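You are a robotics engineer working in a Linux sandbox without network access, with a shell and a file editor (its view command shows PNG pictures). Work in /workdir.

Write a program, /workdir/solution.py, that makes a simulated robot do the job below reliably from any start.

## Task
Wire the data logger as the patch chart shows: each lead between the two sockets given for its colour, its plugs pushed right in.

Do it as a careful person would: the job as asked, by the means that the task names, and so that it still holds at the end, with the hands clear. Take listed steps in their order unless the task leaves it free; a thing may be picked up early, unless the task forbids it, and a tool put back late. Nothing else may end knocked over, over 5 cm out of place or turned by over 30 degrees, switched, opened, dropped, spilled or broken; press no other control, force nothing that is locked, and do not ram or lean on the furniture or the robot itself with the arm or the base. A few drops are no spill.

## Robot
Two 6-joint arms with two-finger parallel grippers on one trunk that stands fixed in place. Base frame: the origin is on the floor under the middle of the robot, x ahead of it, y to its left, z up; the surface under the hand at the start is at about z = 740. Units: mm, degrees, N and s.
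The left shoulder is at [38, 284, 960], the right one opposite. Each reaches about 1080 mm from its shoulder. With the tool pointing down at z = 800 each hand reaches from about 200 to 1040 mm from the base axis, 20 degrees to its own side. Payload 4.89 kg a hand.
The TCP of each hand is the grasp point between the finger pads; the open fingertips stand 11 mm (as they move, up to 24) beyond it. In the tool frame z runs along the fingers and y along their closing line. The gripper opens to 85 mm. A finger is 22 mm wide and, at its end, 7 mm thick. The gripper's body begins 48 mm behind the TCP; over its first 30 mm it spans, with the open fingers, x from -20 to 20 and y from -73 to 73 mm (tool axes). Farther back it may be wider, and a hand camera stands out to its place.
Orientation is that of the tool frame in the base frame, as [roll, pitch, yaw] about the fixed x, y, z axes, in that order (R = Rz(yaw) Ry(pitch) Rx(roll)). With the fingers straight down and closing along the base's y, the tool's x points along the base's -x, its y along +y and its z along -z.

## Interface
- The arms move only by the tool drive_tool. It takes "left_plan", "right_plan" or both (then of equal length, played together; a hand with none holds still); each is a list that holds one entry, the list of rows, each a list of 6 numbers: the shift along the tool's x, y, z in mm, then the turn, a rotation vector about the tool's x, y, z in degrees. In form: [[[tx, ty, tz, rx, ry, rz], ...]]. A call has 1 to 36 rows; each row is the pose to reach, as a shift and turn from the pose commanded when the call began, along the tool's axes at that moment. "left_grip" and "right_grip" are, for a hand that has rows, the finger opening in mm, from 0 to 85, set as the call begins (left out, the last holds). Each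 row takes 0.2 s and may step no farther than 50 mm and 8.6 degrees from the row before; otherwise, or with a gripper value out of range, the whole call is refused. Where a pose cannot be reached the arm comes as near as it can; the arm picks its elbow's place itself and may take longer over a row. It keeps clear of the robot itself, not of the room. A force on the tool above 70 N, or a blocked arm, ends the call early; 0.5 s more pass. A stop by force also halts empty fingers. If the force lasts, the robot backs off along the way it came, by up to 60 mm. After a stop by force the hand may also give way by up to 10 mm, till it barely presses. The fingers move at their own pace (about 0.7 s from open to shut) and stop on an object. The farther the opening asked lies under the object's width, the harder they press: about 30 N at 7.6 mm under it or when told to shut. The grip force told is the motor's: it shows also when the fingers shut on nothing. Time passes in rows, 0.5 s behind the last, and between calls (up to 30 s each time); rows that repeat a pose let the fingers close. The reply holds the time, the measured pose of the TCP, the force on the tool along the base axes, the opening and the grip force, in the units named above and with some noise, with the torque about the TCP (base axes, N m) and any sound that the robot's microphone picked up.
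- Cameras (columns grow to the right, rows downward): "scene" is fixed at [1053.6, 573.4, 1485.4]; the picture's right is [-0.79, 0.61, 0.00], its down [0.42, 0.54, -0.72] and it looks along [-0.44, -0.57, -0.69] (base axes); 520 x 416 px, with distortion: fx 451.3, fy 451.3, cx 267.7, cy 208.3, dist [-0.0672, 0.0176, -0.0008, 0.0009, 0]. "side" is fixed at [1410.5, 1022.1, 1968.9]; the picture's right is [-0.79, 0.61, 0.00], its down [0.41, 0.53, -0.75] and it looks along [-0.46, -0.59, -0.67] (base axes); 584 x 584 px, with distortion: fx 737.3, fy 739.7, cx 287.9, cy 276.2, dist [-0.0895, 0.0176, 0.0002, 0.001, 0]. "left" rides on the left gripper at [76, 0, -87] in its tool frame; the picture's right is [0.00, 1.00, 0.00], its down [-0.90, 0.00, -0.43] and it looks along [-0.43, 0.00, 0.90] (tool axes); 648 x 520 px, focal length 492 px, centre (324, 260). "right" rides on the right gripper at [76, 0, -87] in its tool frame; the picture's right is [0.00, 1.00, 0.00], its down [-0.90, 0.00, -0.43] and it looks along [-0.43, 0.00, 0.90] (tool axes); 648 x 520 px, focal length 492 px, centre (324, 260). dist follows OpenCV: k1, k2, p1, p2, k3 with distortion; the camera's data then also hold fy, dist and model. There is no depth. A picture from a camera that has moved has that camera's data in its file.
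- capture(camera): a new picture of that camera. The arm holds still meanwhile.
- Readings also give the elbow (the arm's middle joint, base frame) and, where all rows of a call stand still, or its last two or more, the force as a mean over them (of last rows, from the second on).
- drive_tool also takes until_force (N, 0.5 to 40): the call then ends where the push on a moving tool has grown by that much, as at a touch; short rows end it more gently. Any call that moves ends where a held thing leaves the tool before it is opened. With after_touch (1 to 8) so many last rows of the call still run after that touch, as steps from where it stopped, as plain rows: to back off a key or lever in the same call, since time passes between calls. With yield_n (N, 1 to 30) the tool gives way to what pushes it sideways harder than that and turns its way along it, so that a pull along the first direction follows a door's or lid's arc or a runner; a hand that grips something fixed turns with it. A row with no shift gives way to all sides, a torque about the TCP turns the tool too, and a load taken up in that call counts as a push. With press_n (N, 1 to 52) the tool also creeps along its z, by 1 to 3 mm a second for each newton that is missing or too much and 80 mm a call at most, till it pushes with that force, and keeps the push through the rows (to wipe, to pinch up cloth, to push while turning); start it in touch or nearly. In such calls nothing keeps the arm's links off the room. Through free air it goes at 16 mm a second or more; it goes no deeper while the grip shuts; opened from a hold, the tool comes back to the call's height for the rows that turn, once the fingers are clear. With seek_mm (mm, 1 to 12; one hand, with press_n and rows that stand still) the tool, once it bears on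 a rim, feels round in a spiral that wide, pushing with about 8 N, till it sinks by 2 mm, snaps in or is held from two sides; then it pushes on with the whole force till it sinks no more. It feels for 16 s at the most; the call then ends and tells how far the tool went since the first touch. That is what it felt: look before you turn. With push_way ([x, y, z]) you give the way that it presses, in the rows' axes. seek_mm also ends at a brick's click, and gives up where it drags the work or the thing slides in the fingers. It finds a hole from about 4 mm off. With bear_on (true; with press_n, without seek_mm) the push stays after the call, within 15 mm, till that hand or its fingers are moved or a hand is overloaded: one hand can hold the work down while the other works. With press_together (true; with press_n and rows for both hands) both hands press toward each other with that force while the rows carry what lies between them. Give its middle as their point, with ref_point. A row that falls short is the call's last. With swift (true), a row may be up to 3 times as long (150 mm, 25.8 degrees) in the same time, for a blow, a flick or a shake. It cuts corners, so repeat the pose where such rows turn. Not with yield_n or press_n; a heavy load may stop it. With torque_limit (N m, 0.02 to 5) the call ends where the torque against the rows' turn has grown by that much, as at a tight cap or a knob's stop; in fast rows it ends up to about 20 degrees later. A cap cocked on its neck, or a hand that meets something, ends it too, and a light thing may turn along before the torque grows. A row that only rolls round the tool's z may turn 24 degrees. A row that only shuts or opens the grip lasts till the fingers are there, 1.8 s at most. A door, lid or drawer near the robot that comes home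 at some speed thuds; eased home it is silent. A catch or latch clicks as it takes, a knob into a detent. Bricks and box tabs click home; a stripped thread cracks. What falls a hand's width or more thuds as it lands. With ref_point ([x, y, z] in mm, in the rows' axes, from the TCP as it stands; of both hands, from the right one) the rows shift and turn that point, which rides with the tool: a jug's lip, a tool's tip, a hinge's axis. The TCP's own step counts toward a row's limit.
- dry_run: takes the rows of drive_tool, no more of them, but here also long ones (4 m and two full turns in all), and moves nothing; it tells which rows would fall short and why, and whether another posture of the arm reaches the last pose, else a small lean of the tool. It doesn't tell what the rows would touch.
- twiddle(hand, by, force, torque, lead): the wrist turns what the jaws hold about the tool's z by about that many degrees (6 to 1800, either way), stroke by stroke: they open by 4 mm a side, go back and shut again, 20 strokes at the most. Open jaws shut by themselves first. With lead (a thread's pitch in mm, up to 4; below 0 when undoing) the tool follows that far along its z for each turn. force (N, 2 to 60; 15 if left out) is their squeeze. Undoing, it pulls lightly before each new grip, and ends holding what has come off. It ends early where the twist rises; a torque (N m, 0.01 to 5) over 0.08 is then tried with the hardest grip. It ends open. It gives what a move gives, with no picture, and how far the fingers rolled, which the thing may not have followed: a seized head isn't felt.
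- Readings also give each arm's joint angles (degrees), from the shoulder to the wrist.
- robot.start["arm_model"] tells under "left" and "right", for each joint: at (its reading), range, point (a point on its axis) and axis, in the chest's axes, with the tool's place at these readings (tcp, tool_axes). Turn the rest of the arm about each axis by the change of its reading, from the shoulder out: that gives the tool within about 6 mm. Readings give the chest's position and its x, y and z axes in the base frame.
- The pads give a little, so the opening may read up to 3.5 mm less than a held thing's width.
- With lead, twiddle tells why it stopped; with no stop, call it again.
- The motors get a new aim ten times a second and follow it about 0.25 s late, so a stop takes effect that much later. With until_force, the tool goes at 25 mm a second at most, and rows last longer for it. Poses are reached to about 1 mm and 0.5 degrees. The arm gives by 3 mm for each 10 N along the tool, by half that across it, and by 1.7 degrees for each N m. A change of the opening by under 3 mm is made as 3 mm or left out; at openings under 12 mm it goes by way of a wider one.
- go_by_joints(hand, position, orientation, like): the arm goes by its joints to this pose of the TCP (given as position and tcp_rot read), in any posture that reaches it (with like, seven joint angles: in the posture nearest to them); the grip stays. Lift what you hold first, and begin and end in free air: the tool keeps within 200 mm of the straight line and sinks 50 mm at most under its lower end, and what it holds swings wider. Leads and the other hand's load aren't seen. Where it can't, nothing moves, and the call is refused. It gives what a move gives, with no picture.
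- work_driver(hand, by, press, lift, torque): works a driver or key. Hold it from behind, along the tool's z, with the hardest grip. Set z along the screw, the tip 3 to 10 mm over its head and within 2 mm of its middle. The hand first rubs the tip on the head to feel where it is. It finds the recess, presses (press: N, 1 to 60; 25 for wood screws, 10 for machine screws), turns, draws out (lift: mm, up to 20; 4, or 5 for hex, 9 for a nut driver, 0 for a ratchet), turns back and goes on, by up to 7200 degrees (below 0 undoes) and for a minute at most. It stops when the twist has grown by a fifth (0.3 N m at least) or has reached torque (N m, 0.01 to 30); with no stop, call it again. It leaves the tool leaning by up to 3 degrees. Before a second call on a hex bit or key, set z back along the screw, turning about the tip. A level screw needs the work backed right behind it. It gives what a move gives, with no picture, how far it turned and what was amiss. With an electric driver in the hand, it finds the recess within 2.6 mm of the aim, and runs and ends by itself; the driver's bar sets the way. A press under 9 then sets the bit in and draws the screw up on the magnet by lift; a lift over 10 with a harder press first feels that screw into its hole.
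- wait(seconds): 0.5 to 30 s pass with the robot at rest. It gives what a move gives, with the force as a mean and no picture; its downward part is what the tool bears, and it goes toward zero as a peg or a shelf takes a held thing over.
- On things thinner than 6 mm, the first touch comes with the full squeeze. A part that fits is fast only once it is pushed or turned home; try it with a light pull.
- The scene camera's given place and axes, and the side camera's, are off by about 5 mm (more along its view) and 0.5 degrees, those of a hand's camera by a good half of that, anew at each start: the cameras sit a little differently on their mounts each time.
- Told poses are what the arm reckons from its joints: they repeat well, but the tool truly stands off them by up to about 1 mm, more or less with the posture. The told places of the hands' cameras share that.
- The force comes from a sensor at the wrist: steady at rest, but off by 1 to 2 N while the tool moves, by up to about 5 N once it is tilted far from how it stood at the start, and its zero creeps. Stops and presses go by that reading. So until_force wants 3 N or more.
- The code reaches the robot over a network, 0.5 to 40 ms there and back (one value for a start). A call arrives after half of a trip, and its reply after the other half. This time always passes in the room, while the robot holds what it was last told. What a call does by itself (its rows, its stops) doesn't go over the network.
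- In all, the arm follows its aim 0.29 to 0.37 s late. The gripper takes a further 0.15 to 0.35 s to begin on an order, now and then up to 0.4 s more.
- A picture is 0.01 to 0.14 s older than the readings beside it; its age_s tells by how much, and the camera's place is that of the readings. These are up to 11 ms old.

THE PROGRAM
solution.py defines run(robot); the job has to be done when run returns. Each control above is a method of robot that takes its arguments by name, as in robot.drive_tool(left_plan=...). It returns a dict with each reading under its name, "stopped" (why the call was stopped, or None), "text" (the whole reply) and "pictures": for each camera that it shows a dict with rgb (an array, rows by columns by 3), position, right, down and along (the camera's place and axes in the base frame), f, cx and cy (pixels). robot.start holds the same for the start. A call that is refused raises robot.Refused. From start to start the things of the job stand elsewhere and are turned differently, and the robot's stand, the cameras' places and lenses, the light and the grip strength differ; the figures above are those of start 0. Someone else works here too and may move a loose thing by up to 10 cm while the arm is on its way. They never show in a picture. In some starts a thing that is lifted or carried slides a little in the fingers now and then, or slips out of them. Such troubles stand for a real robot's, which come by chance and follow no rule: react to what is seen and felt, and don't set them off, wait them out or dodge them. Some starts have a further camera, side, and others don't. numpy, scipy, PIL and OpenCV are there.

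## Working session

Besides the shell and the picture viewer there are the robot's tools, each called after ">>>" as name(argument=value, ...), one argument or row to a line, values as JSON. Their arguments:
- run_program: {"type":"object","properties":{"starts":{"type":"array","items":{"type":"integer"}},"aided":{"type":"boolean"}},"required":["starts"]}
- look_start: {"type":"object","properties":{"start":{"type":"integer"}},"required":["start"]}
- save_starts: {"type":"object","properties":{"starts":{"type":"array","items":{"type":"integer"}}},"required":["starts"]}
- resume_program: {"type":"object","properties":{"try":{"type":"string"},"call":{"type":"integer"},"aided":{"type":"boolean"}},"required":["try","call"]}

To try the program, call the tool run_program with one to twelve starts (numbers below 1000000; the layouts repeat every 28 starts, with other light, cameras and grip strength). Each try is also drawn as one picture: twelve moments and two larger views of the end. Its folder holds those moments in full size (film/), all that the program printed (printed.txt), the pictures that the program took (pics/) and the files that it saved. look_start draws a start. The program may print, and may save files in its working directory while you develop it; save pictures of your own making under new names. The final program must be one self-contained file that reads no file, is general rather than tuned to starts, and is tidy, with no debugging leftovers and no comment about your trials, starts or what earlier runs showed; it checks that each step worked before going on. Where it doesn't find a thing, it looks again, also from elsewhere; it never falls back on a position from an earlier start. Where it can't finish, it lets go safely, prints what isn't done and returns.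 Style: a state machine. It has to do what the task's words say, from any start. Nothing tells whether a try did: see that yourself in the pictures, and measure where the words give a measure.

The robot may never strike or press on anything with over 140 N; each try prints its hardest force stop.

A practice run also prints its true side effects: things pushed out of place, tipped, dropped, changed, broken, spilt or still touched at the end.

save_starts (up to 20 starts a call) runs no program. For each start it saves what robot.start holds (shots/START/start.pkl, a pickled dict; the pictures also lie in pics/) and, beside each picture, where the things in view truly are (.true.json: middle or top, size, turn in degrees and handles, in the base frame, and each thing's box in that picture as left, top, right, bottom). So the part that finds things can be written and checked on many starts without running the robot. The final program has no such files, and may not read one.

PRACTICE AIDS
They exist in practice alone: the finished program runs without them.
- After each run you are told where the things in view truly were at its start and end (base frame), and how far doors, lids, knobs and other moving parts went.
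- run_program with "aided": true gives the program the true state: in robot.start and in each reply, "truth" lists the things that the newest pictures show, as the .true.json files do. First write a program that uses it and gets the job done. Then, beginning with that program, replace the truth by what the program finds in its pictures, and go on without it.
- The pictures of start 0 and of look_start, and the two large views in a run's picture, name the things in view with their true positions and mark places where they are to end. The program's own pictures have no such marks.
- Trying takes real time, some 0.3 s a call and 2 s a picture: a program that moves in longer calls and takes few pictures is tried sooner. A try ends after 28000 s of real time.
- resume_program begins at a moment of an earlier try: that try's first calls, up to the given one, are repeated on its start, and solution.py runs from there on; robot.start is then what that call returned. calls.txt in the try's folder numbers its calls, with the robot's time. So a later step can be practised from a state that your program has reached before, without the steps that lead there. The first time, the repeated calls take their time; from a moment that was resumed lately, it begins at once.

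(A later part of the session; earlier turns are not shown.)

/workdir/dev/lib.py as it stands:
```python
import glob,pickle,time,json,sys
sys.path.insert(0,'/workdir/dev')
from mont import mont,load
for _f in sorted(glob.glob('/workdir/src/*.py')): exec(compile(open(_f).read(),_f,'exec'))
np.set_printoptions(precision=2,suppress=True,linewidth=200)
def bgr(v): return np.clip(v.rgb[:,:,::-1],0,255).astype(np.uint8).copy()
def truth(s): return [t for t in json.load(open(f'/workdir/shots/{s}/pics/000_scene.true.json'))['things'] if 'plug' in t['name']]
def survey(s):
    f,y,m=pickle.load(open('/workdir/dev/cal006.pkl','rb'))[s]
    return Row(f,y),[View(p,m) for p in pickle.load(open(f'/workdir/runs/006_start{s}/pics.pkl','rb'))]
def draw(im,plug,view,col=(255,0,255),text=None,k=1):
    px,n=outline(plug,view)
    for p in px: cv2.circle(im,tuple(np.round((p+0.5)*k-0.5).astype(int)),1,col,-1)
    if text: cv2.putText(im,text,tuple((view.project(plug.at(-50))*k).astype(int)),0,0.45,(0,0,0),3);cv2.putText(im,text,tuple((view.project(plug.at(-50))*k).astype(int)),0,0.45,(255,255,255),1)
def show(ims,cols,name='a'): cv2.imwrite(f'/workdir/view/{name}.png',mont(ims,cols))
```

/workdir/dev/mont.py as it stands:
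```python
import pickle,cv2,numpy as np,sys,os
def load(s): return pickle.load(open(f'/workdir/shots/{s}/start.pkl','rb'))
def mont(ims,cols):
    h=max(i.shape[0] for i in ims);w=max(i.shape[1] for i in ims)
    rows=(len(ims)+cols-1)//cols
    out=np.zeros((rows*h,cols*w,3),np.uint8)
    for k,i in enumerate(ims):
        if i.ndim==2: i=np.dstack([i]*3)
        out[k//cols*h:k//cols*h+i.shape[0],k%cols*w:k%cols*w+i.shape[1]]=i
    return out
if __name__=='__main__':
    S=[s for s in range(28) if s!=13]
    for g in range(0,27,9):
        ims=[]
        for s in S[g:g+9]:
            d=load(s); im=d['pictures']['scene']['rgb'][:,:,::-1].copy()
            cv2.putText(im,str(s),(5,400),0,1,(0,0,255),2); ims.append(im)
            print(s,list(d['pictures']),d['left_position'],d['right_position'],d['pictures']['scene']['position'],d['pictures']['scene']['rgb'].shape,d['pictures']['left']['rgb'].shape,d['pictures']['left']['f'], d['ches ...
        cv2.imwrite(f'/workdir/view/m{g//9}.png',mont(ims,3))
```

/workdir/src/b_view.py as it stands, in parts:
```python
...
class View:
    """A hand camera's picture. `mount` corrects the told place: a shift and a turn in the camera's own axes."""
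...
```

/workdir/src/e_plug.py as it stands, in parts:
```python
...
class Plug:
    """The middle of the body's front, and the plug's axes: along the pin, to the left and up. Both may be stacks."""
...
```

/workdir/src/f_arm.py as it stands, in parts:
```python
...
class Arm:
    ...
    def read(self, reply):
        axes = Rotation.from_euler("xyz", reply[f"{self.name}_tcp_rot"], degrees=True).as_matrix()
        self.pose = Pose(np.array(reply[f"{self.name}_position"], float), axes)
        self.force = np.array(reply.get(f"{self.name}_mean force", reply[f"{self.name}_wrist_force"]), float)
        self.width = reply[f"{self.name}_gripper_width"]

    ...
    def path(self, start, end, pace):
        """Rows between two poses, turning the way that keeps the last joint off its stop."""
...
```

```bash
cd /workdir && cat runs/009_start0/trace.txt && cat runs/009_start1/trace.txt && sed -n 1,130p runs/009_start0/log.txt | cut -c1-210
```

```text
find read 
0r: stud appr grip lift carr aim ente push chec -0.2 
5r: stud appr grip lift put_ let_ 
5r: stud appr grip let_ 
5r: stud appr 
5r: stud appr grip lift put_ let_ 
5r: stud appr grip let_ 
5r: stud appr grip let_ 
1y: sear stud appr grip let_ 
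1y: stud appr grip let_ 
1y: stud appr grip let_ 
1y: stud appr grip let_ 
1y: stud appr grip let_ 
1y: stud appr grip let_ 
4y: stud appr grip lift put_ let_ 
4y: stud appr grip lift carr aim ente push chec -0.5 
2g: stud appr grip lift carr aim ente push chec -0.3 
7g: stud appr grip let_ 
7g: stud appr grip let_ 
7g: stud appr grip let_ 
7g: stud appr grip lift carr aim ente push chec -0.4 
3b: stud appr grip lift put_ let_ 
3b: stud appr grip lift put_ let_ 
3b: stud appr grip lift carr aim ente push chec -0.3 
6b: stud appr grip lift put_ let_ 
6b: stud appr 
6b: stud appr grip lift put_ let_ 
6b: stud appr grip lift carr aim ente push chec -0.2 
10p: stud appr grip lift carr aim ente push chec 0.0 
11p: stud appr grip let_ 
11p: stud appr grip let_ 
11p: stud appr grip let_ 
11p: stud appr grip lift put_ let_ 
11p: stud appr grip lift carr aim ente push chec -0.1 
8o: sear stud appr grip lift carr aim ente push chec -0.1 
12o: stud appr grip lift carr aim ente push chec -0.3 
9g: stud appr grip lift carr aim ente push chec -0.3 
13g: stud appr grip lift carr aim ente push chec -0.5 
5r: stud appr 
5r: stud appr grip lift carr aim ente push chec -0.3 
1y: stud appr grip let_ 
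1y: stud appr 
1y: stud appr grip let_ 
1y: stud appr grip let_ 
1y: stud appr 
1y: stud appr grip let_ 
1y: insp fini
find read 
0r: stud appr grip lift carr aim ente push chec -0.2 
5r: stud appr grip lift carr aim ente push chec 0.0 
1y: stud appr grip lift carr aim ente push chec -0.0 
4y: sear stud appr grip lift put_ let_ 
4y: stud appr grip let_ 
4y: stud appr grip let_ 
4y: stud appr grip let_ 
4y: stud appr grip let_ 
4y: stud appr grip let_ 
2g: sear stud appr grip lift carr aim ente push chec -0.1 
7g: stud appr grip lift put_ let_ 
7g: stud appr grip let_ 
7g: stud appr grip lift put_ let_ 
7g: stud appr grip let_ 
7g: stud appr grip let_ 
7g: stud appr grip let_ 
3b: stud appr grip lift carr aim ente push chec -0.1 
6b: stud appr grip lift carr aim ente push chec -0.1 
10p: stud appr grip lift carr aim ente push chec -0.2 
11p: stud appr grip lift carr aim ente push chec -0.1 
8o: stud appr grip lift carr put_ let_ 
8o: stud appr grip lift carr put_ let_ 
8o: stud appr grip lift put_ let_ 
8o: stud appr grip let_ 
8o: stud appr grip lift carr put_ let_ 
8o: stud appr grip lift carr put_ let_ 
12o: stud appr grip lift carr aim ente push chec 0.0 
9g: stud appr grip lift carr aim ente push chec 0.0 
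13g: stud appr grip lift carr aim ente push chec 0.1 
4y: stud sear stud sear stud sear stud sear stud appr grip let_ 
4y: stud sear stud appr 
4y: stud appr grip let_ 
4y: stud sear stud sear stud sear stud sear stud sear stud sear stud sear stud sear stud sear stud sear stud sear stud sear stud sear stud sear stud sear stud sear stud sear stud sear stud sear stud sear stud sear stud sear stud sear stud sear stud sear stud sear stud sear stud appr grip let_ 
4y: stud sear stud sear stud sear stud sear stud sear stud sear stud sear stud appr grip let_ 
4y: stud appr grip let_ 
7g: stud appr grip let_ 
7g: stud appr grip let_ 
7g: stud appr grip lift put_ let_ 
7g: stud appr grip let_ 
7g: stud appr grip lift put_ let_ 
7g: stud appr grip let_ 
8o: stud appr grip lift carr aim ente push chec -0.0 
8o: insp fini
[find_boxes] t=0
   #1 t3.4 r rows13  [299.4, -329.9, 1249.2] f [-0.4, 0.5, 0.3] w 85.1 0.1 
   #2 t7.7 l rows18 {'left_grip': 85.0} [679.6, 380.5, 1060.1] f [-1.2, 1.8, 2.1] w 85.1 0.1 
   #3 capture
   cpu 0.1
[read_wiring] t=7.7
   #4 t10.3 l rows9 {'left_grip': 85.0} [666.8, 173.4, 1123.0] f [-0.98, 2.17, 2.14] w 85.1 0.2 
   #5 capture
   #6 t13.8 l rows12 {'left_grip': 85.0} [835.8, 40.0, 883.6] f [0.83, 0.29, 1.73] w 85.1 0.1 
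   #7 capture
   #8 t16.1 l rows8 {'left_grip': 85.0} [667.3, 59.3, 871.5] f [-1.48, 1.89, 1.09] w 85.1 0.0 
   #9 capture
   #10 t18.8 l rows9 {'left_grip': 85.0} [500.3, 40.6, 884.3] f [-2.02, 2.68, 0.72] w 85.1 0.0 
   #11 capture
   #12 t21.4 l rows9 {'left_grip': 85.0} [647.6, -29.9, 818.1] f [-0.6, 1.0, 1.8] w 85.1 0.1 
   #13 capture
Row(first=array([978.3, -87.2, 771.9]), yaw=np.float64(-89.94548753745875)) [-0.7 -0.7  0.1  0.1 -0.2  0. ] rygbyrbgogppog [('purple', [520.0, -40.0, 747.0]), ('red', [613.0, -2.0, 747.0]), ('red', [664.0, -14.
   cpu 3.1
[choose] t=21.4
=== socket 0 red attempt 1
   cpu 0.0
[study] t=21.4
   #14 t25.8 l rows6 {'left_grip': 85.0} [667.3, 55.1, 845.7] f [-0.3, 0.7, 1.3] w 85.1 0.1 
   #15 capture
   left Grasp(along=-21, pitch=30, yaw=0, roll=0, lift=1.3) direct True crossings [] [663.7 -14.1 746.8] -104 ERR [ 0.3 -0.1 -0.2] yaw 0.5 tilt est -0.3 true 0 at [665.0, -9.0, 747.0]
   cpu 1.1
[approach] t=25.8
   #16 t28.8 l rows6 {'left_grip': 26.0} [674.0, 27.9, 830.2] f [-0.4, 0.3, 1.3] w 26.0 0.2 
   #17 capture
   [663.5 -14.  746.3] ERR [ 0.2 -0.3 -0.6] yaw 0.5 tilt est -1.2 true 0 at [665.0, -9.0, 747.0]
   cpu 0.2
[grip] t=28.8
   #18 t30.2 l rows3  [670.8, 18.3, 791.1] f [-1.0, 0.8, 1.1] w 26.0 0.0 
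   #19 t32.1 l rows6 {'until_force': 7} [670.0, 12.2, 767.2] f [-0.3, 0.2, 1.0] w 26.0 0.0 
   #20 t33.2 l rows2  [670.0, 12.1, 767.2] f [-0.9, 0.7, 0.9] w 26.0 0.0 
   #21 t35.1 l rows4 {'left_grip': 0.0} [669.9, 12.1, 767.2] f [-0.28, 0.59, 1.15] w 14.1 29.3 
   #22 capture
   held [12.6  0.1 31.9] [48.9  0.7 29.8] ERR [ 0.3 -0.2 -1. ] yaw -1.0 tilt est -1.3 true 0 at [665.0, -9.0, 747.0] rowshift None
   cpu 0.2
[lift] t=35.1
   #23 t39.3 l rows12 {'until_force': 14} [669.6, 12.1, 839.5] f [-0.2, 0.4, 0.2] w 14.1 29.2 
   cpu 0.0
[carry] t=39.3
   #24 t53.2 l rows34 {'until_force': 14} [966.8, 3.6, 812.4] f [0.1, -0.2, 1.2] w 14.1 30.4 
   cpu 0.0
[aim] t=53.2
   #25 capture
   held [12.2  0.1 32.1] [48.9 -0.2 29.8] ERR [-0.5  1.1 -1.4] yaw -0.2 tilt est 0.5 true -1 at [977.0, -19.0, 796.0] rowshift [-0.5 -0.  -0.1]
   cpu 0.2
[enter] t=53.2
   #26 t55.9 l rows9 {'until_force': 10} [967.2, -26.9, 789.2] f [-0.7, 0.4, 2.0] w 14.1 29.9 
   #27 t57.0 l rows2  [967.3, -26.8, 789.2] f [-0.5, 0.7, 1.6] w 14.1 29.8 
   #28 t58.1 l rows2  [966.6, -27.5, 790.1] f [-0.2, 0.6, 1.3] w 14.1 29.4 
   #29 t60.4 l rows8 {'until_force': 9} [967.5, -42.2, 788.5] f [0.3, 7.0, 0.0] w 14.1 29.6 
   gap 18.2
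   cpu 0.0
[push] t=60.4
   #30 t63.3 l rows11 {'until_force': 36} [967.5, -60.7, 789.0] f [-9.7, 32.0, 1.0] w 14.1 29.9  heard: snap
   #31 t64.4 l rows2  [967.4, -60.7, 789.1] f [2.4, 6.3, -1.9] w 14.1 29.9 
   gap -0.1
   cpu 0.0
[check] t=64.4
   #32 t66.7 l rows4 {'left_grip': 24.0} [967.4, -60.7, 789.1] f [-0.18, -0.11, 1.7] w 23.9 0.0 
   #33 t68.6 l rows6  [966.1, -29.2, 834.9] f [0.3, -0.1, 1.2] w 23.9 0.0 
   #34 capture
   seen gap -0.2 True ERR [-0.6  0.1 -0.3] yaw 0.3 tilt est -0.7 true 0 at [978.0, -83.0, 772.0] [-0.5  0.  -0. ]
   cpu 0.2
[choose] t=68.6
=== socket 5 red attempt 1
   cpu 0.0
[study] t=68.6
   #35 t72.1 l rows13 {'left_grip': 85.0} [617.1, 67.6, 848.5] f [0.2, 0.8, 1.8] w 84.7 0.1 
   #36 capture
   left Grasp(along=16, pitch=30, yaw=0, roll=0, lift=1.3) direct False crossings [] [685.9  24.9 746.9] -149 ERR [-0.4 -0.3 -0.1] yaw -2.4 tilt est 0.0 true 2 at [690.0, 27.0, 747.0]
   cpu 1.1
[approach] t=72.1
   #37 t76.2 l rows12 {'left_grip': 18.0} [691.3, 27.6, 830.4] f [-1.1, 1.2, 0.4] w 17.7 0.1 
   #38 capture
   [685.6  24.4 746.7] ERR [ 0.1 -0.2 -0.3] yaw -0.3 tilt est -0.2 true 2 at [690.0, 27.0, 747.0]
   cpu 0.1
[grip] t=76.2
   #39 t77.7 l rows3  [682.4, 22.6, 791.2] f [-1.3, 1.1, 0.5] w 17.7 0.1 
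   #40 t79.6 l rows6 {'until_force': 7} [677.6, 19.1, 767.0] f [-1.6, 1.4, 0.4] w 17.7 0.1 
   #41 t80.7 l rows2  [676.9, 18.5, 767.1] f [-1.5, 1.7, 1.0] w 17.7 0.1 
   #42 t81.8 l rows2  [676.8, 19.4, 767.1] f [-1.6, 1.9, 0.3] w 17.7 0.2 
   #43 t83.7 l rows4 {'left_grip': 0.0} [676.7, 19.3, 767.1] f [-1.12, 2.11, 0.09] w 6.5 28.5 
   held [-19.   -0.5  12.7] [49.8 -0.  28.4] ERR [ 0.1 -0.2 -0.3] yaw -0.3 tilt est -0.2 true 2 at [690.0, 27.0, 747.0] rowshift [-0.5  0.  -0. ]
   cpu 0.0
[lift] t=83.7
   #44 t86.1 l rows7 {'until_force': 14} [677.2, 19.2, 799.4] f [-1.2, 1.4, -0.6] w 6.5 28.9 
   cpu 0.0
[put_down] t=86.1
   #45 t89.6 l rows13 {'until_force': 14} [690.0, -41.6, 800.0] f [0.3, 0.1, 1.1] w 6.5 28.6 
   #46 t91.9 l rows8 {'until_force': 7} [689.3, -42.0, 767.7] f [0.3, 0.1, 1.5] w 6.5 28.0 
   cpu 0.1
[let_go] t=91.9
   #47 t93.8 l rows4 {'left_grip': 24.0} [689.4, -42.0, 767.7] f [-0.25, -0.23, 1.71] w 23.9 0.1 
   #48 t95.7 l rows6  [682.7, -26.9, 830.3] f [0.5, -0.2, 1.1] w 23.9 0.0 
   cpu 0.0
[choose] t=95.7
=== socket 5 red attempt 2
   cpu 0.0
[study] t=95.7
   #49 t97.6 l rows6 {'left_grip': 85.0} [655.8, 43.9, 838.7] f [-0.1, -0.1, 2.3] w 84.7 0.1 
   #50 capture
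   left Grasp(along=-46, pitch=40, yaw=180, roll=-14, lift=1.3) direct False crossings [] [691.9 -33.  746.8] -91 ERR [-0.   1.  -0.2] yaw -0.8 tilt est -0.1 true 5 at [691.0, -28.0, 747.0]
   cpu 1.1
[approach] t=97.6
   #51 t103.6 l rows24 {'left_grip': 18.0} [670.1, 2.6, 854.5] f [-1.7, 2.4, -0.5] w 18.1 0.0 
   #52 t106.3 l rows10 {'left_grip': 18.0} [678.8, -10.1, 830.0] f [-1.0, 0.7, -1.4] w 18.1 0.0 
   #53 capture
   [691.5 -32.5 746.5] ERR [-0.6  0.5 -0.4] yaw -1.0 tilt est -0.5 true 5 at [691.0, -28.0, 747.0]
   cpu 0.2
[grip] t=106.3
   #54 t108.0 l rows4  [683.6, -3.2, 793.2] f [-1.4, 0.6, -0.9] w 18.1 0.1 
   #55 t109.7 l rows7 {'until_force': 7} [684.7, 1.8, 779.8] f [-0.6, 1.3, -0.6] w 18.1 0.2 stopped in row 6 (left hand): the force on the tool changed by as much as w
   cpu 0.0
[let_go] t=109.7
   #56 t111.6 l rows4 {'left_grip': 24.0} [685.0, 1.6, 779.9] f [-0.23, 0.52, -0.22] w 23.9 0.0 
   #57 t113.5 l rows6  [678.4, -20.5, 840.5] f [0.2, 0.5, -1.0] w 23.9 0.0 
   cpu 0.0
[choose] t=113.5
=== socket 5 red attempt 3
   cpu 0.0
[study] t=113.5
   #58 t115.8 l rows24 {'left_grip': 85.0} [685.7, -5.6, 854.9] f [-1.4, 0.4, -1.3] w 85.1 0.0 
   #59 t116.7 l rows4 {'left_grip': 85.0} [684.6, -4.4, 854.8] f [-1.0, 1.4, -0.5] w 85.1 0.0 
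   #60 capture
   left Grasp(along=-21, pitch=20, yaw=30, roll=14, lift=5.0) direct False crossings [] [691.3 -32.3 746.8] -91 ERR [-0.7  0.4 -0.1] yaw -0.9 tilt est -0.0 true 5 at [691.0, -28.0, 747.0]
   cpu 1.3
```

View /workdir/runs/009_start0/film.png

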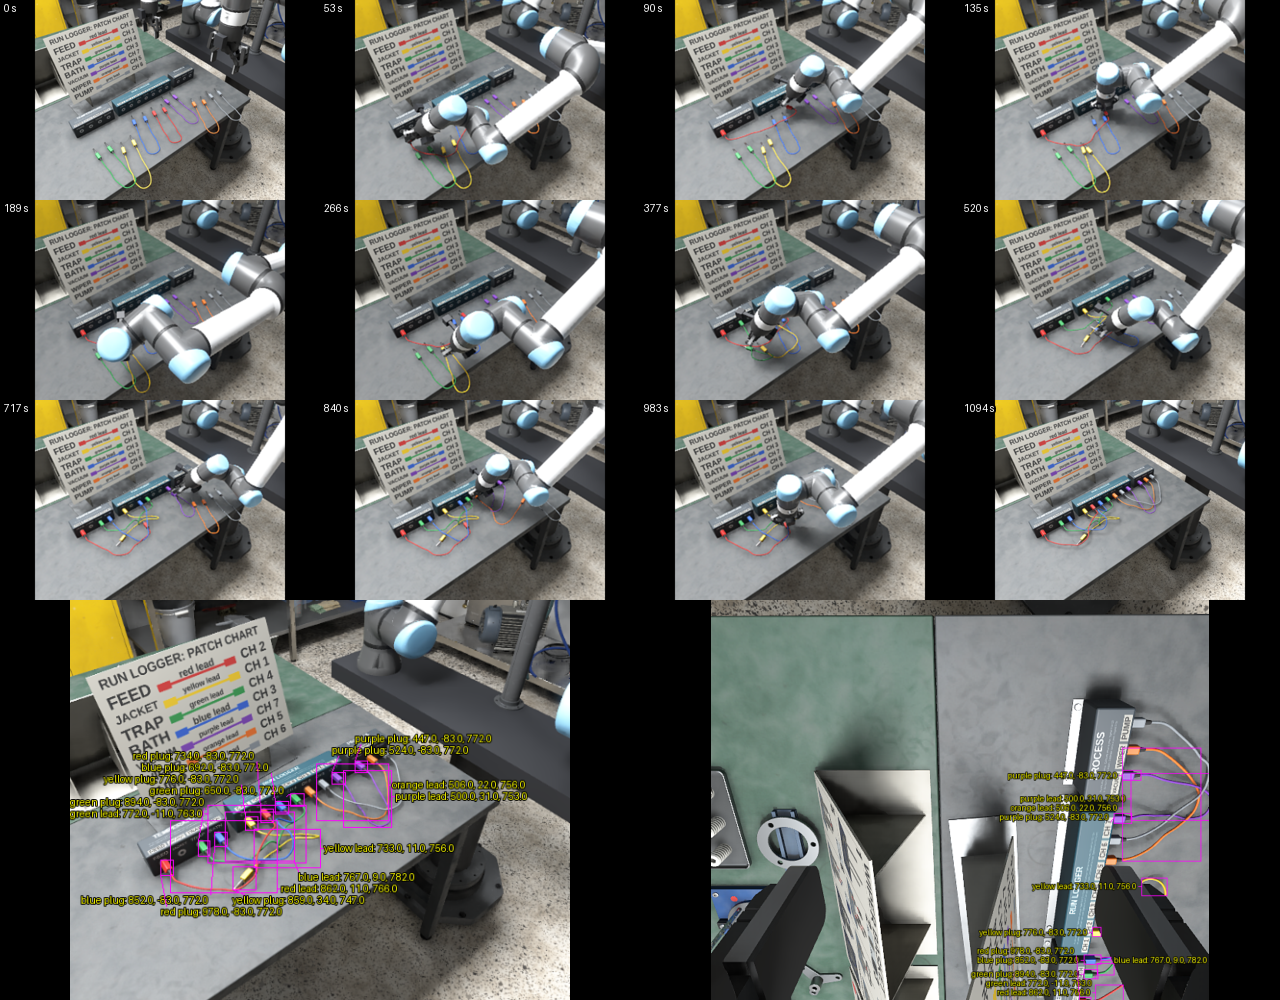

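```bash
cd /workdir && ls runs/009_start0/pics | head -20 | tr '\n' ' ' && cat >> dev/lib.py <<'E'
import os,re
def runview(run,n,snap):
    """the picture of call n (or the last one before)"""
    for k in range(n,0,-1):
        f=glob.glob(f'/workdir/runs/{run}/pics/{k:03d}_*.png')
        if f: break
    p=json.load(open(f[0][:-4]+'.json'));p['rgb']=cv2.imread(f[0])[:,:,::-1]
    return View(p,snap['mount'],snap.get('vwidth',snap['width']))
def snaps(run): return pickle.load(open(f'/workdir/runs/{run}/snap.pkl','rb'))
def label(im,text,y=16,col=(0,255,255)):
    cv2.putText(im,text,(4,y),0,0.5,(0,0,0),3);cv2.putText(im,text,(4,y),0,0.5,col,1);return im
E
cat > dev/att.py <<'E'
# python dev/att.py RUN state sockets [skip] [max]
exec(open('/workdir/dev/lib.py').read())
run,states,socks=sys.argv[1],sys.argv[2].split(','),sys.argv[3]
skip=int(sys.argv[4]) if len(sys.argv)>4 else 0;mx=int(sys.argv[5]) if len(sys.argv)>5 else 9
ims=[]
for s in snaps(run):
    if s['state'] in states and (socks=='all' or str(s['socket']) in socks.split(',')):
        v=runview(run,s['n'],s);im=bgr(v)
        if s['plug']: draw(im,Plug(*s['plug']),v)
        ims.append(label(im,f"#{s['n']} {s['state']} socket {s['socket']}"))
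print(len(ims));show(ims[skip:skip+mx],3)
E
python dev/att.py 009_start0 study 5; grep -n -A0 "Grasp\|=== \|stopped\|grip': 0" runs/009_start0/log.txt | cut -c1-200 | sed -n 4,75p
```

```text
000_left.json 000_left.png 000_right.json 000_right.png 000_scene.json 000_scene.png 000_side.json 000_side.png 004_left.json 004_left.png 006_left.json 006_left.png 009_left.json 009_left.png 011_left.json 011_left.png 013_left.json 013_left.png 016_left.json 016_left.png 8
--
36:   #21 t35.1 l rows4 {'left_grip': 0.0} [669.9, 12.1, 767.2] f [-0.28, 0.59, 1.15] w 14.1 29.3 
--
69:=== socket 5 red attempt 1
--
74:   left Grasp(along=16, pitch=30, yaw=0, roll=0, lift=1.3) direct False crossings [] [685.9  24.9 746.9] -149 ERR [-0.4 -0.3 -0.1] yaw -2.4 tilt est 0.0 true 2 at [690.0, 27.0, 747.0]
--
86:   #43 t83.7 l rows4 {'left_grip': 0.0} [676.7, 19.3, 767.1] f [-1.12, 2.11, 0.09] w 6.5 28.5 
--
101:=== socket 5 red attempt 2
--
106:   left Grasp(along=-46, pitch=40, yaw=180, roll=-14, lift=1.3) direct False crossings [] [691.9 -33.  746.8] -91 ERR [-0.   1.  -0.2] yaw -0.8 tilt est -0.1 true 5 at [691.0, -28.0, 747.0]
--
116:   #55 t109.7 l rows7 {'until_force': 7} [684.7, 1.8, 779.8] f [-0.6, 1.3, -0.6] w 18.1 0.2 stopped in row 6 (left hand): the force on the tool changed by as much as w
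--
123:=== socket 5 red attempt 3
--
129:   left Grasp(along=-21, pitch=20, yaw=30, roll=14, lift=5.0) direct False crossings [] [691.3 -32.3 746.8] -91 ERR [-0.7  0.4 -0.1] yaw -0.9 tilt est -0.0 true 5 at [691.0, -28.0, 747.0]
--
138:=== socket 5 red attempt 4
--
143:   left Grasp(along=16, pitch=20, yaw=-15, roll=0, lift=1.3) direct False crossings [] [691.2 -33.  746.9] -90 ERR [ 0.   0.2 -0.1] yaw 0.2 tilt est -0.1 true 5 at [691.0, -28.0, 747.0]
--
153:   #70 t135.2 l rows4 {'left_grip': 0.0} [692.1, -43.4, 767.5] f [-0.14, 0.5, 1.11] w 6.5 28.6 
--
168:=== socket 5 red attempt 5
--
173:   left Grasp(along=-25, pitch=20, yaw=45, roll=14, lift=5.0) direct False crossings [] [702.3 -29.3 746.8] -96 ERR [ 0.1  1.9 -1.2] yaw 5.8 tilt est -0.1 true 6 at [701.0, -24.0, 748.0]
--
185:   #84 t159.5 l rows4 {'left_grip': 0.0} [697.4, -3.1, 776.3] f [0.43, 0.44, 2.13] w 0.0 19.7 
--
192:=== socket 5 red attempt 6
--
197:   left Grasp(along=16, pitch=50, yaw=-15, roll=14, lift=1.3) direct False crossings [] [711.4 -33.9 746.9] -95 ERR [-0.1 -0.2 -1.1] yaw 0.4 tilt est -0.1 true 6 at [712.0, -29.0, 748.0]
--
207:   #93 t175.7 l rows4 {'left_grip': 0.0} [708.4, -38.5, 769.2] f [-0.9, 1.53, 3.28] w 0.0 19.2 
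--
214:=== socket 1 yellow attempt 1
--
223:   left Grasp(along=-46, pitch=40, yaw=160, roll=14, lift=1.3) direct False crossings [1. 2. 3. 4.] [877.8  72.8 746.9] -105 ERR [-0.7 -0.1 -0.1] yaw -0.2 tilt est -0.1 true 1 at [879.0, 77.0, 747
--
242:=== socket 1 yellow attempt 2
--
247:   left Grasp(along=-25, pitch=30, yaw=15, roll=0, lift=5.0) direct True crossings [0. 1. 2. 3. 4. 5.] [878.6  72.3 746.9] -104 ERR [-0.4  0.8 -0.1] yaw 1.1 tilt est -0.1 true 1 at [879.0, 77.0, 7
--
256:   #114 t207.6 l rows7 {'until_force': 7} [884.9, 105.1, 779.2] f [-0.3, 0.8, 2.1] w 31.9 0.4 stopped in row 7 (left hand): the force on the tool changed by as much as w
--
263:=== socket 1 yellow attempt 3
--
268:   left Grasp(along=-46, pitch=50, yaw=160, roll=14, lift=1.3) direct False crossings [1. 2. 3. 4.] [877.8  72.4 746.9] -105 ERR [-0.2  0.  -0.1] yaw 0.1 tilt est -0.1 true 1 at [879.0, 77.0, 747.
--
287:=== socket 1 yellow attempt 4
--
292:   left Grasp(along=-25, pitch=20, yaw=15, roll=0, lift=5.0) direct True crossings [1. 2. 3. 4.] [877.9  72.5 746.9] -105 ERR [-0.4  0.1 -0.1] yaw -0.1 tilt est -0.1 true 1 at [879.0, 77.0, 747.0]
--
301:   #133 t233.3 l rows6 {'until_force': 7} [885.0, 103.4, 778.7] f [-1.1, 0.3, 2.5] w 31.9 0.2 stopped in row 6 (left hand): the force on the tool changed by as much as w
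--
308:=== socket 1 yellow attempt 5
--
313:   left Grasp(along=-25, pitch=30, yaw=0, roll=0, lift=5.0) direct True crossings [0. 1. 2. 3. 4.] [878.6  72.3 746.9] -104 ERR [-0.3  0.8 -0.1] yaw 0.8 tilt est -0.0 true 1 at [879.0, 77.0, 747.0
--
322:   #141 t246.0 l rows6 {'until_force': 7} [887.1, 104.2, 779.3] f [-0.7, 1.2, 2.4] w 26.0 0.1 stopped in row 6 (left hand): the force on the tool changed by as much as w
--
329:=== socket 1 yellow attempt 6
--
334:   left Grasp(along=-21, pitch=20, yaw=0, roll=0, lift=1.3) direct True crossings [1. 2. 3. 4.] [877.8  72.8 746.9] -105 ERR [-0.6 -0.1 -0.1] yaw -0.0 tilt est -0.1 true 1 at [879.0, 77.0, 747.0]
--
343:   #149 t257.7 l rows6 {'until_force': 7} [885.7, 100.1, 779.3] f [-0.4, 0.9, 2.7] w 26.0 0.1 stopped in row 5 (left hand): the force on the tool changed by as much as w
--
350:=== socket 4 yellow attempt 1
--
355:   left Grasp(along=-46, pitch=30, yaw=0, roll=0, lift=1.3) direct False crossings [11. 12. 13. 14.] [864.9  84.9 746.9] -88 ERR [ 0.1 -0.3 -0.1] yaw 0.4 tilt est -0.1 true 0 at [865.0, 90.0, 747.
```

View /workdir/view/a.png

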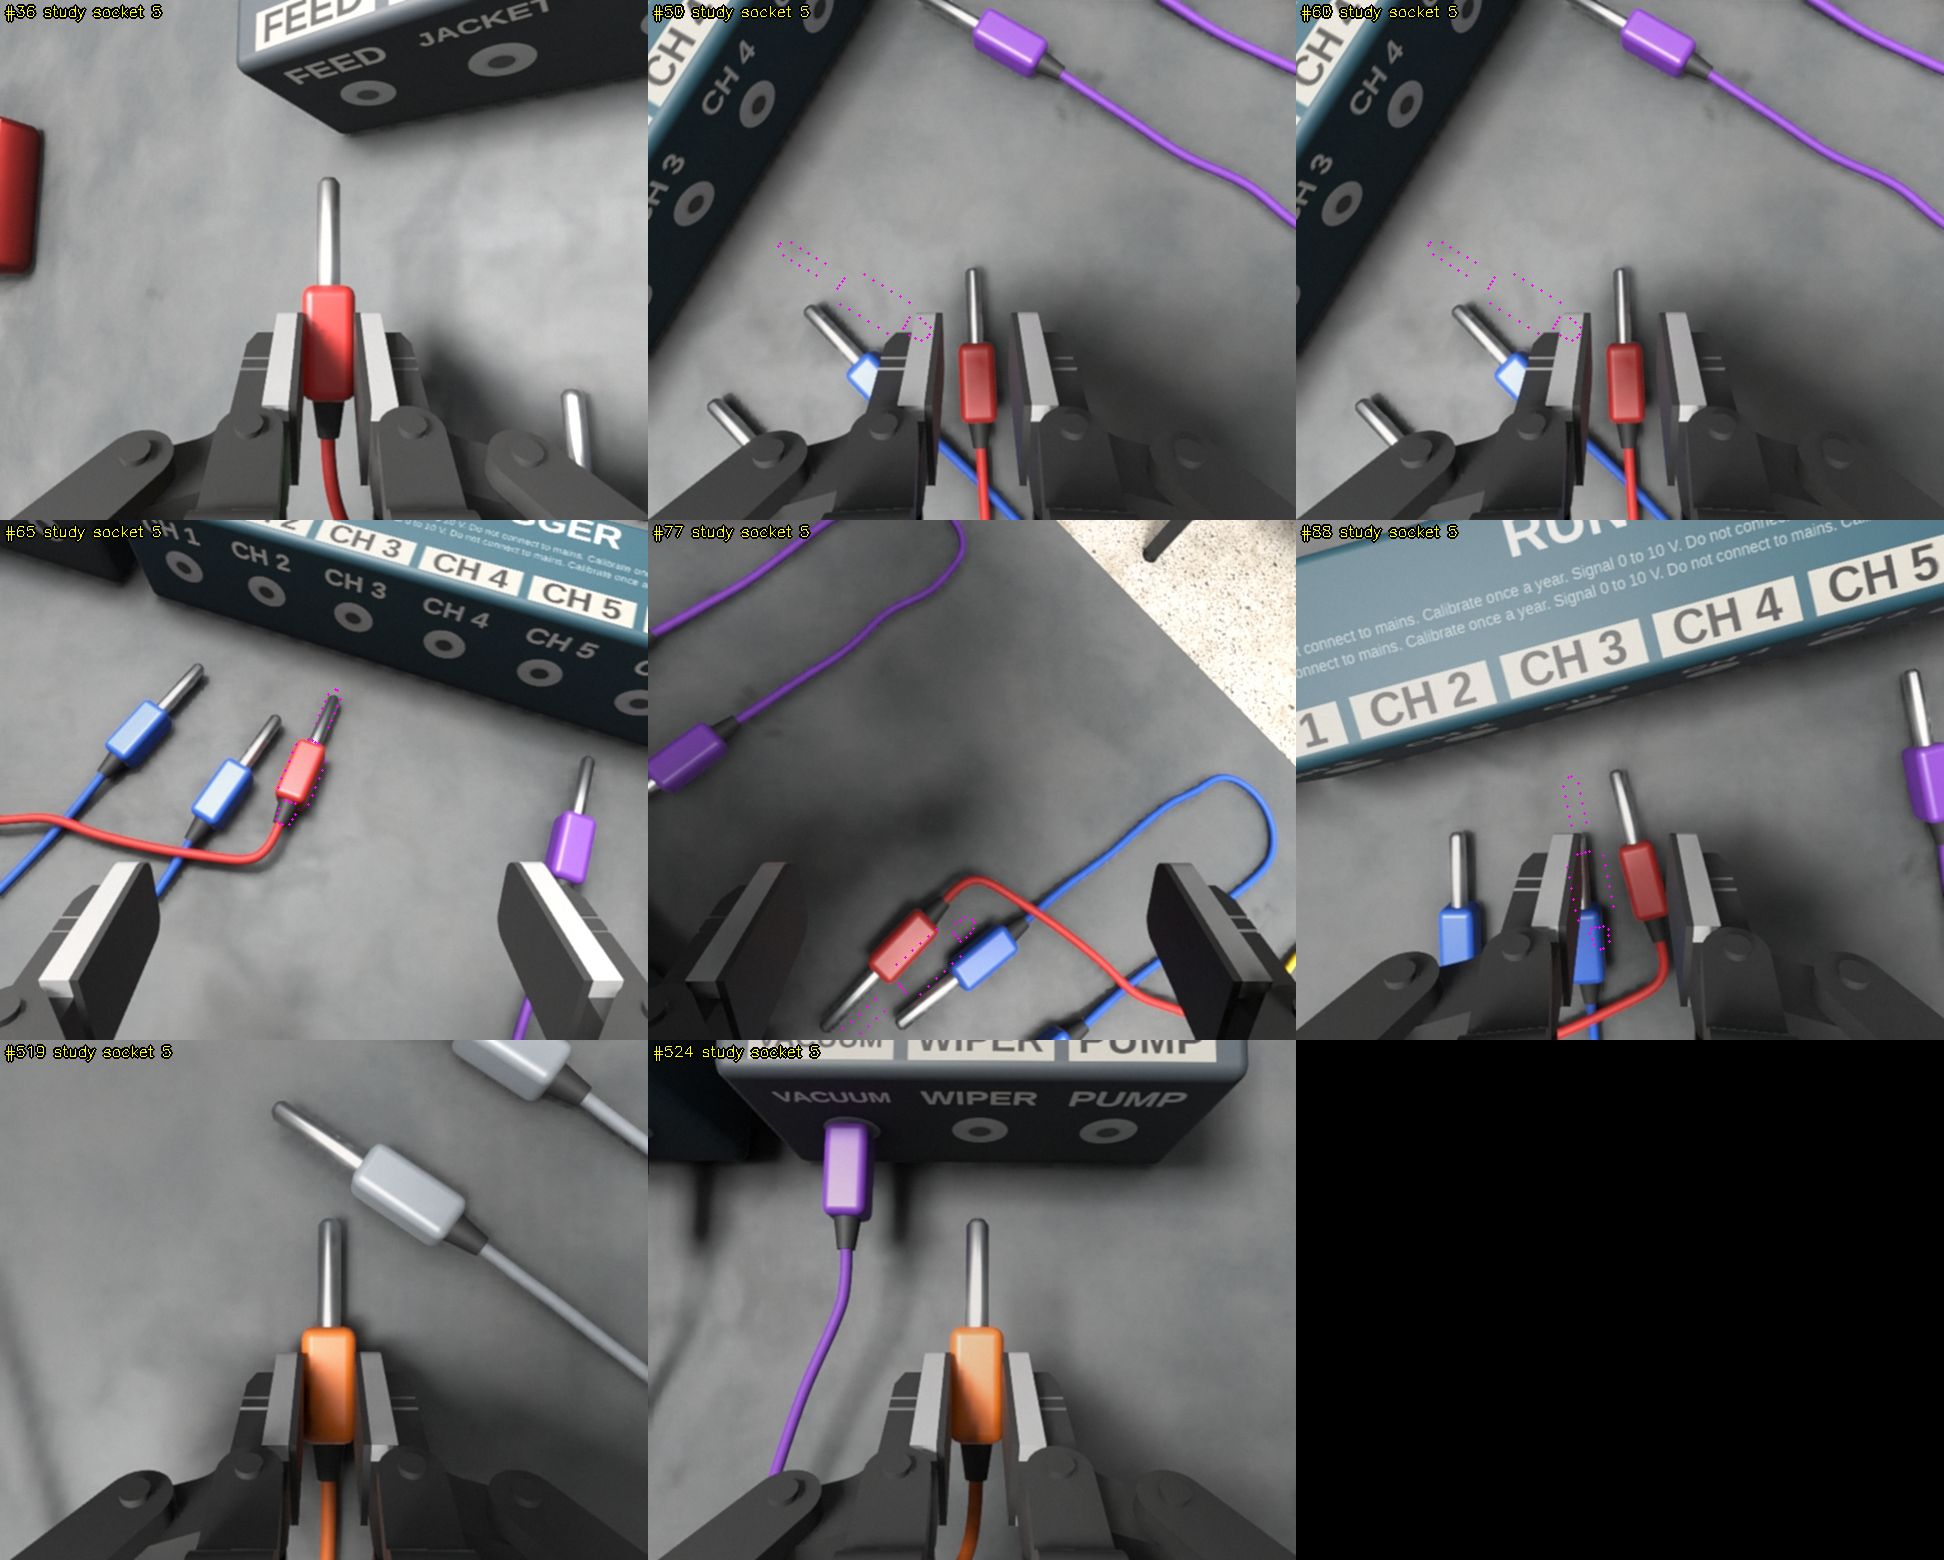

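```bash
cd /workdir && python - <<'E'
p='dev/lib.py';s=open(p).read()
s=s.replace('''    for k in range(n,0,-1):
        f=glob.glob(f'/workdir/runs/{run}/pics/{k:03d}_*.png')
        if f: break
''','''    caps=[int(x) for x in re.findall(r'#(\\d+) capture',open(f'/workdir/runs/{run}/log.txt').read())]
    files=sorted((f for f in glob.glob(f'/workdir/runs/{run}/pics/*.png') if not os.path.basename(f).startswith('000')),key=lambda f:int(os.path.basename(f).split('_')[0]))
    files=files[len(files)-len(caps):] if len(files)>len(caps) else files
    f=[files[sum(c<=n for c in caps)-1]]
''')
open(p,'w').write(s)
E
ls runs/009_start0/pics/*.png | wc -l; grep -c capture runs/009_start0/log.txt; python dev/att.py 009_start0 study 5,1
```

```text
141
137
20
```

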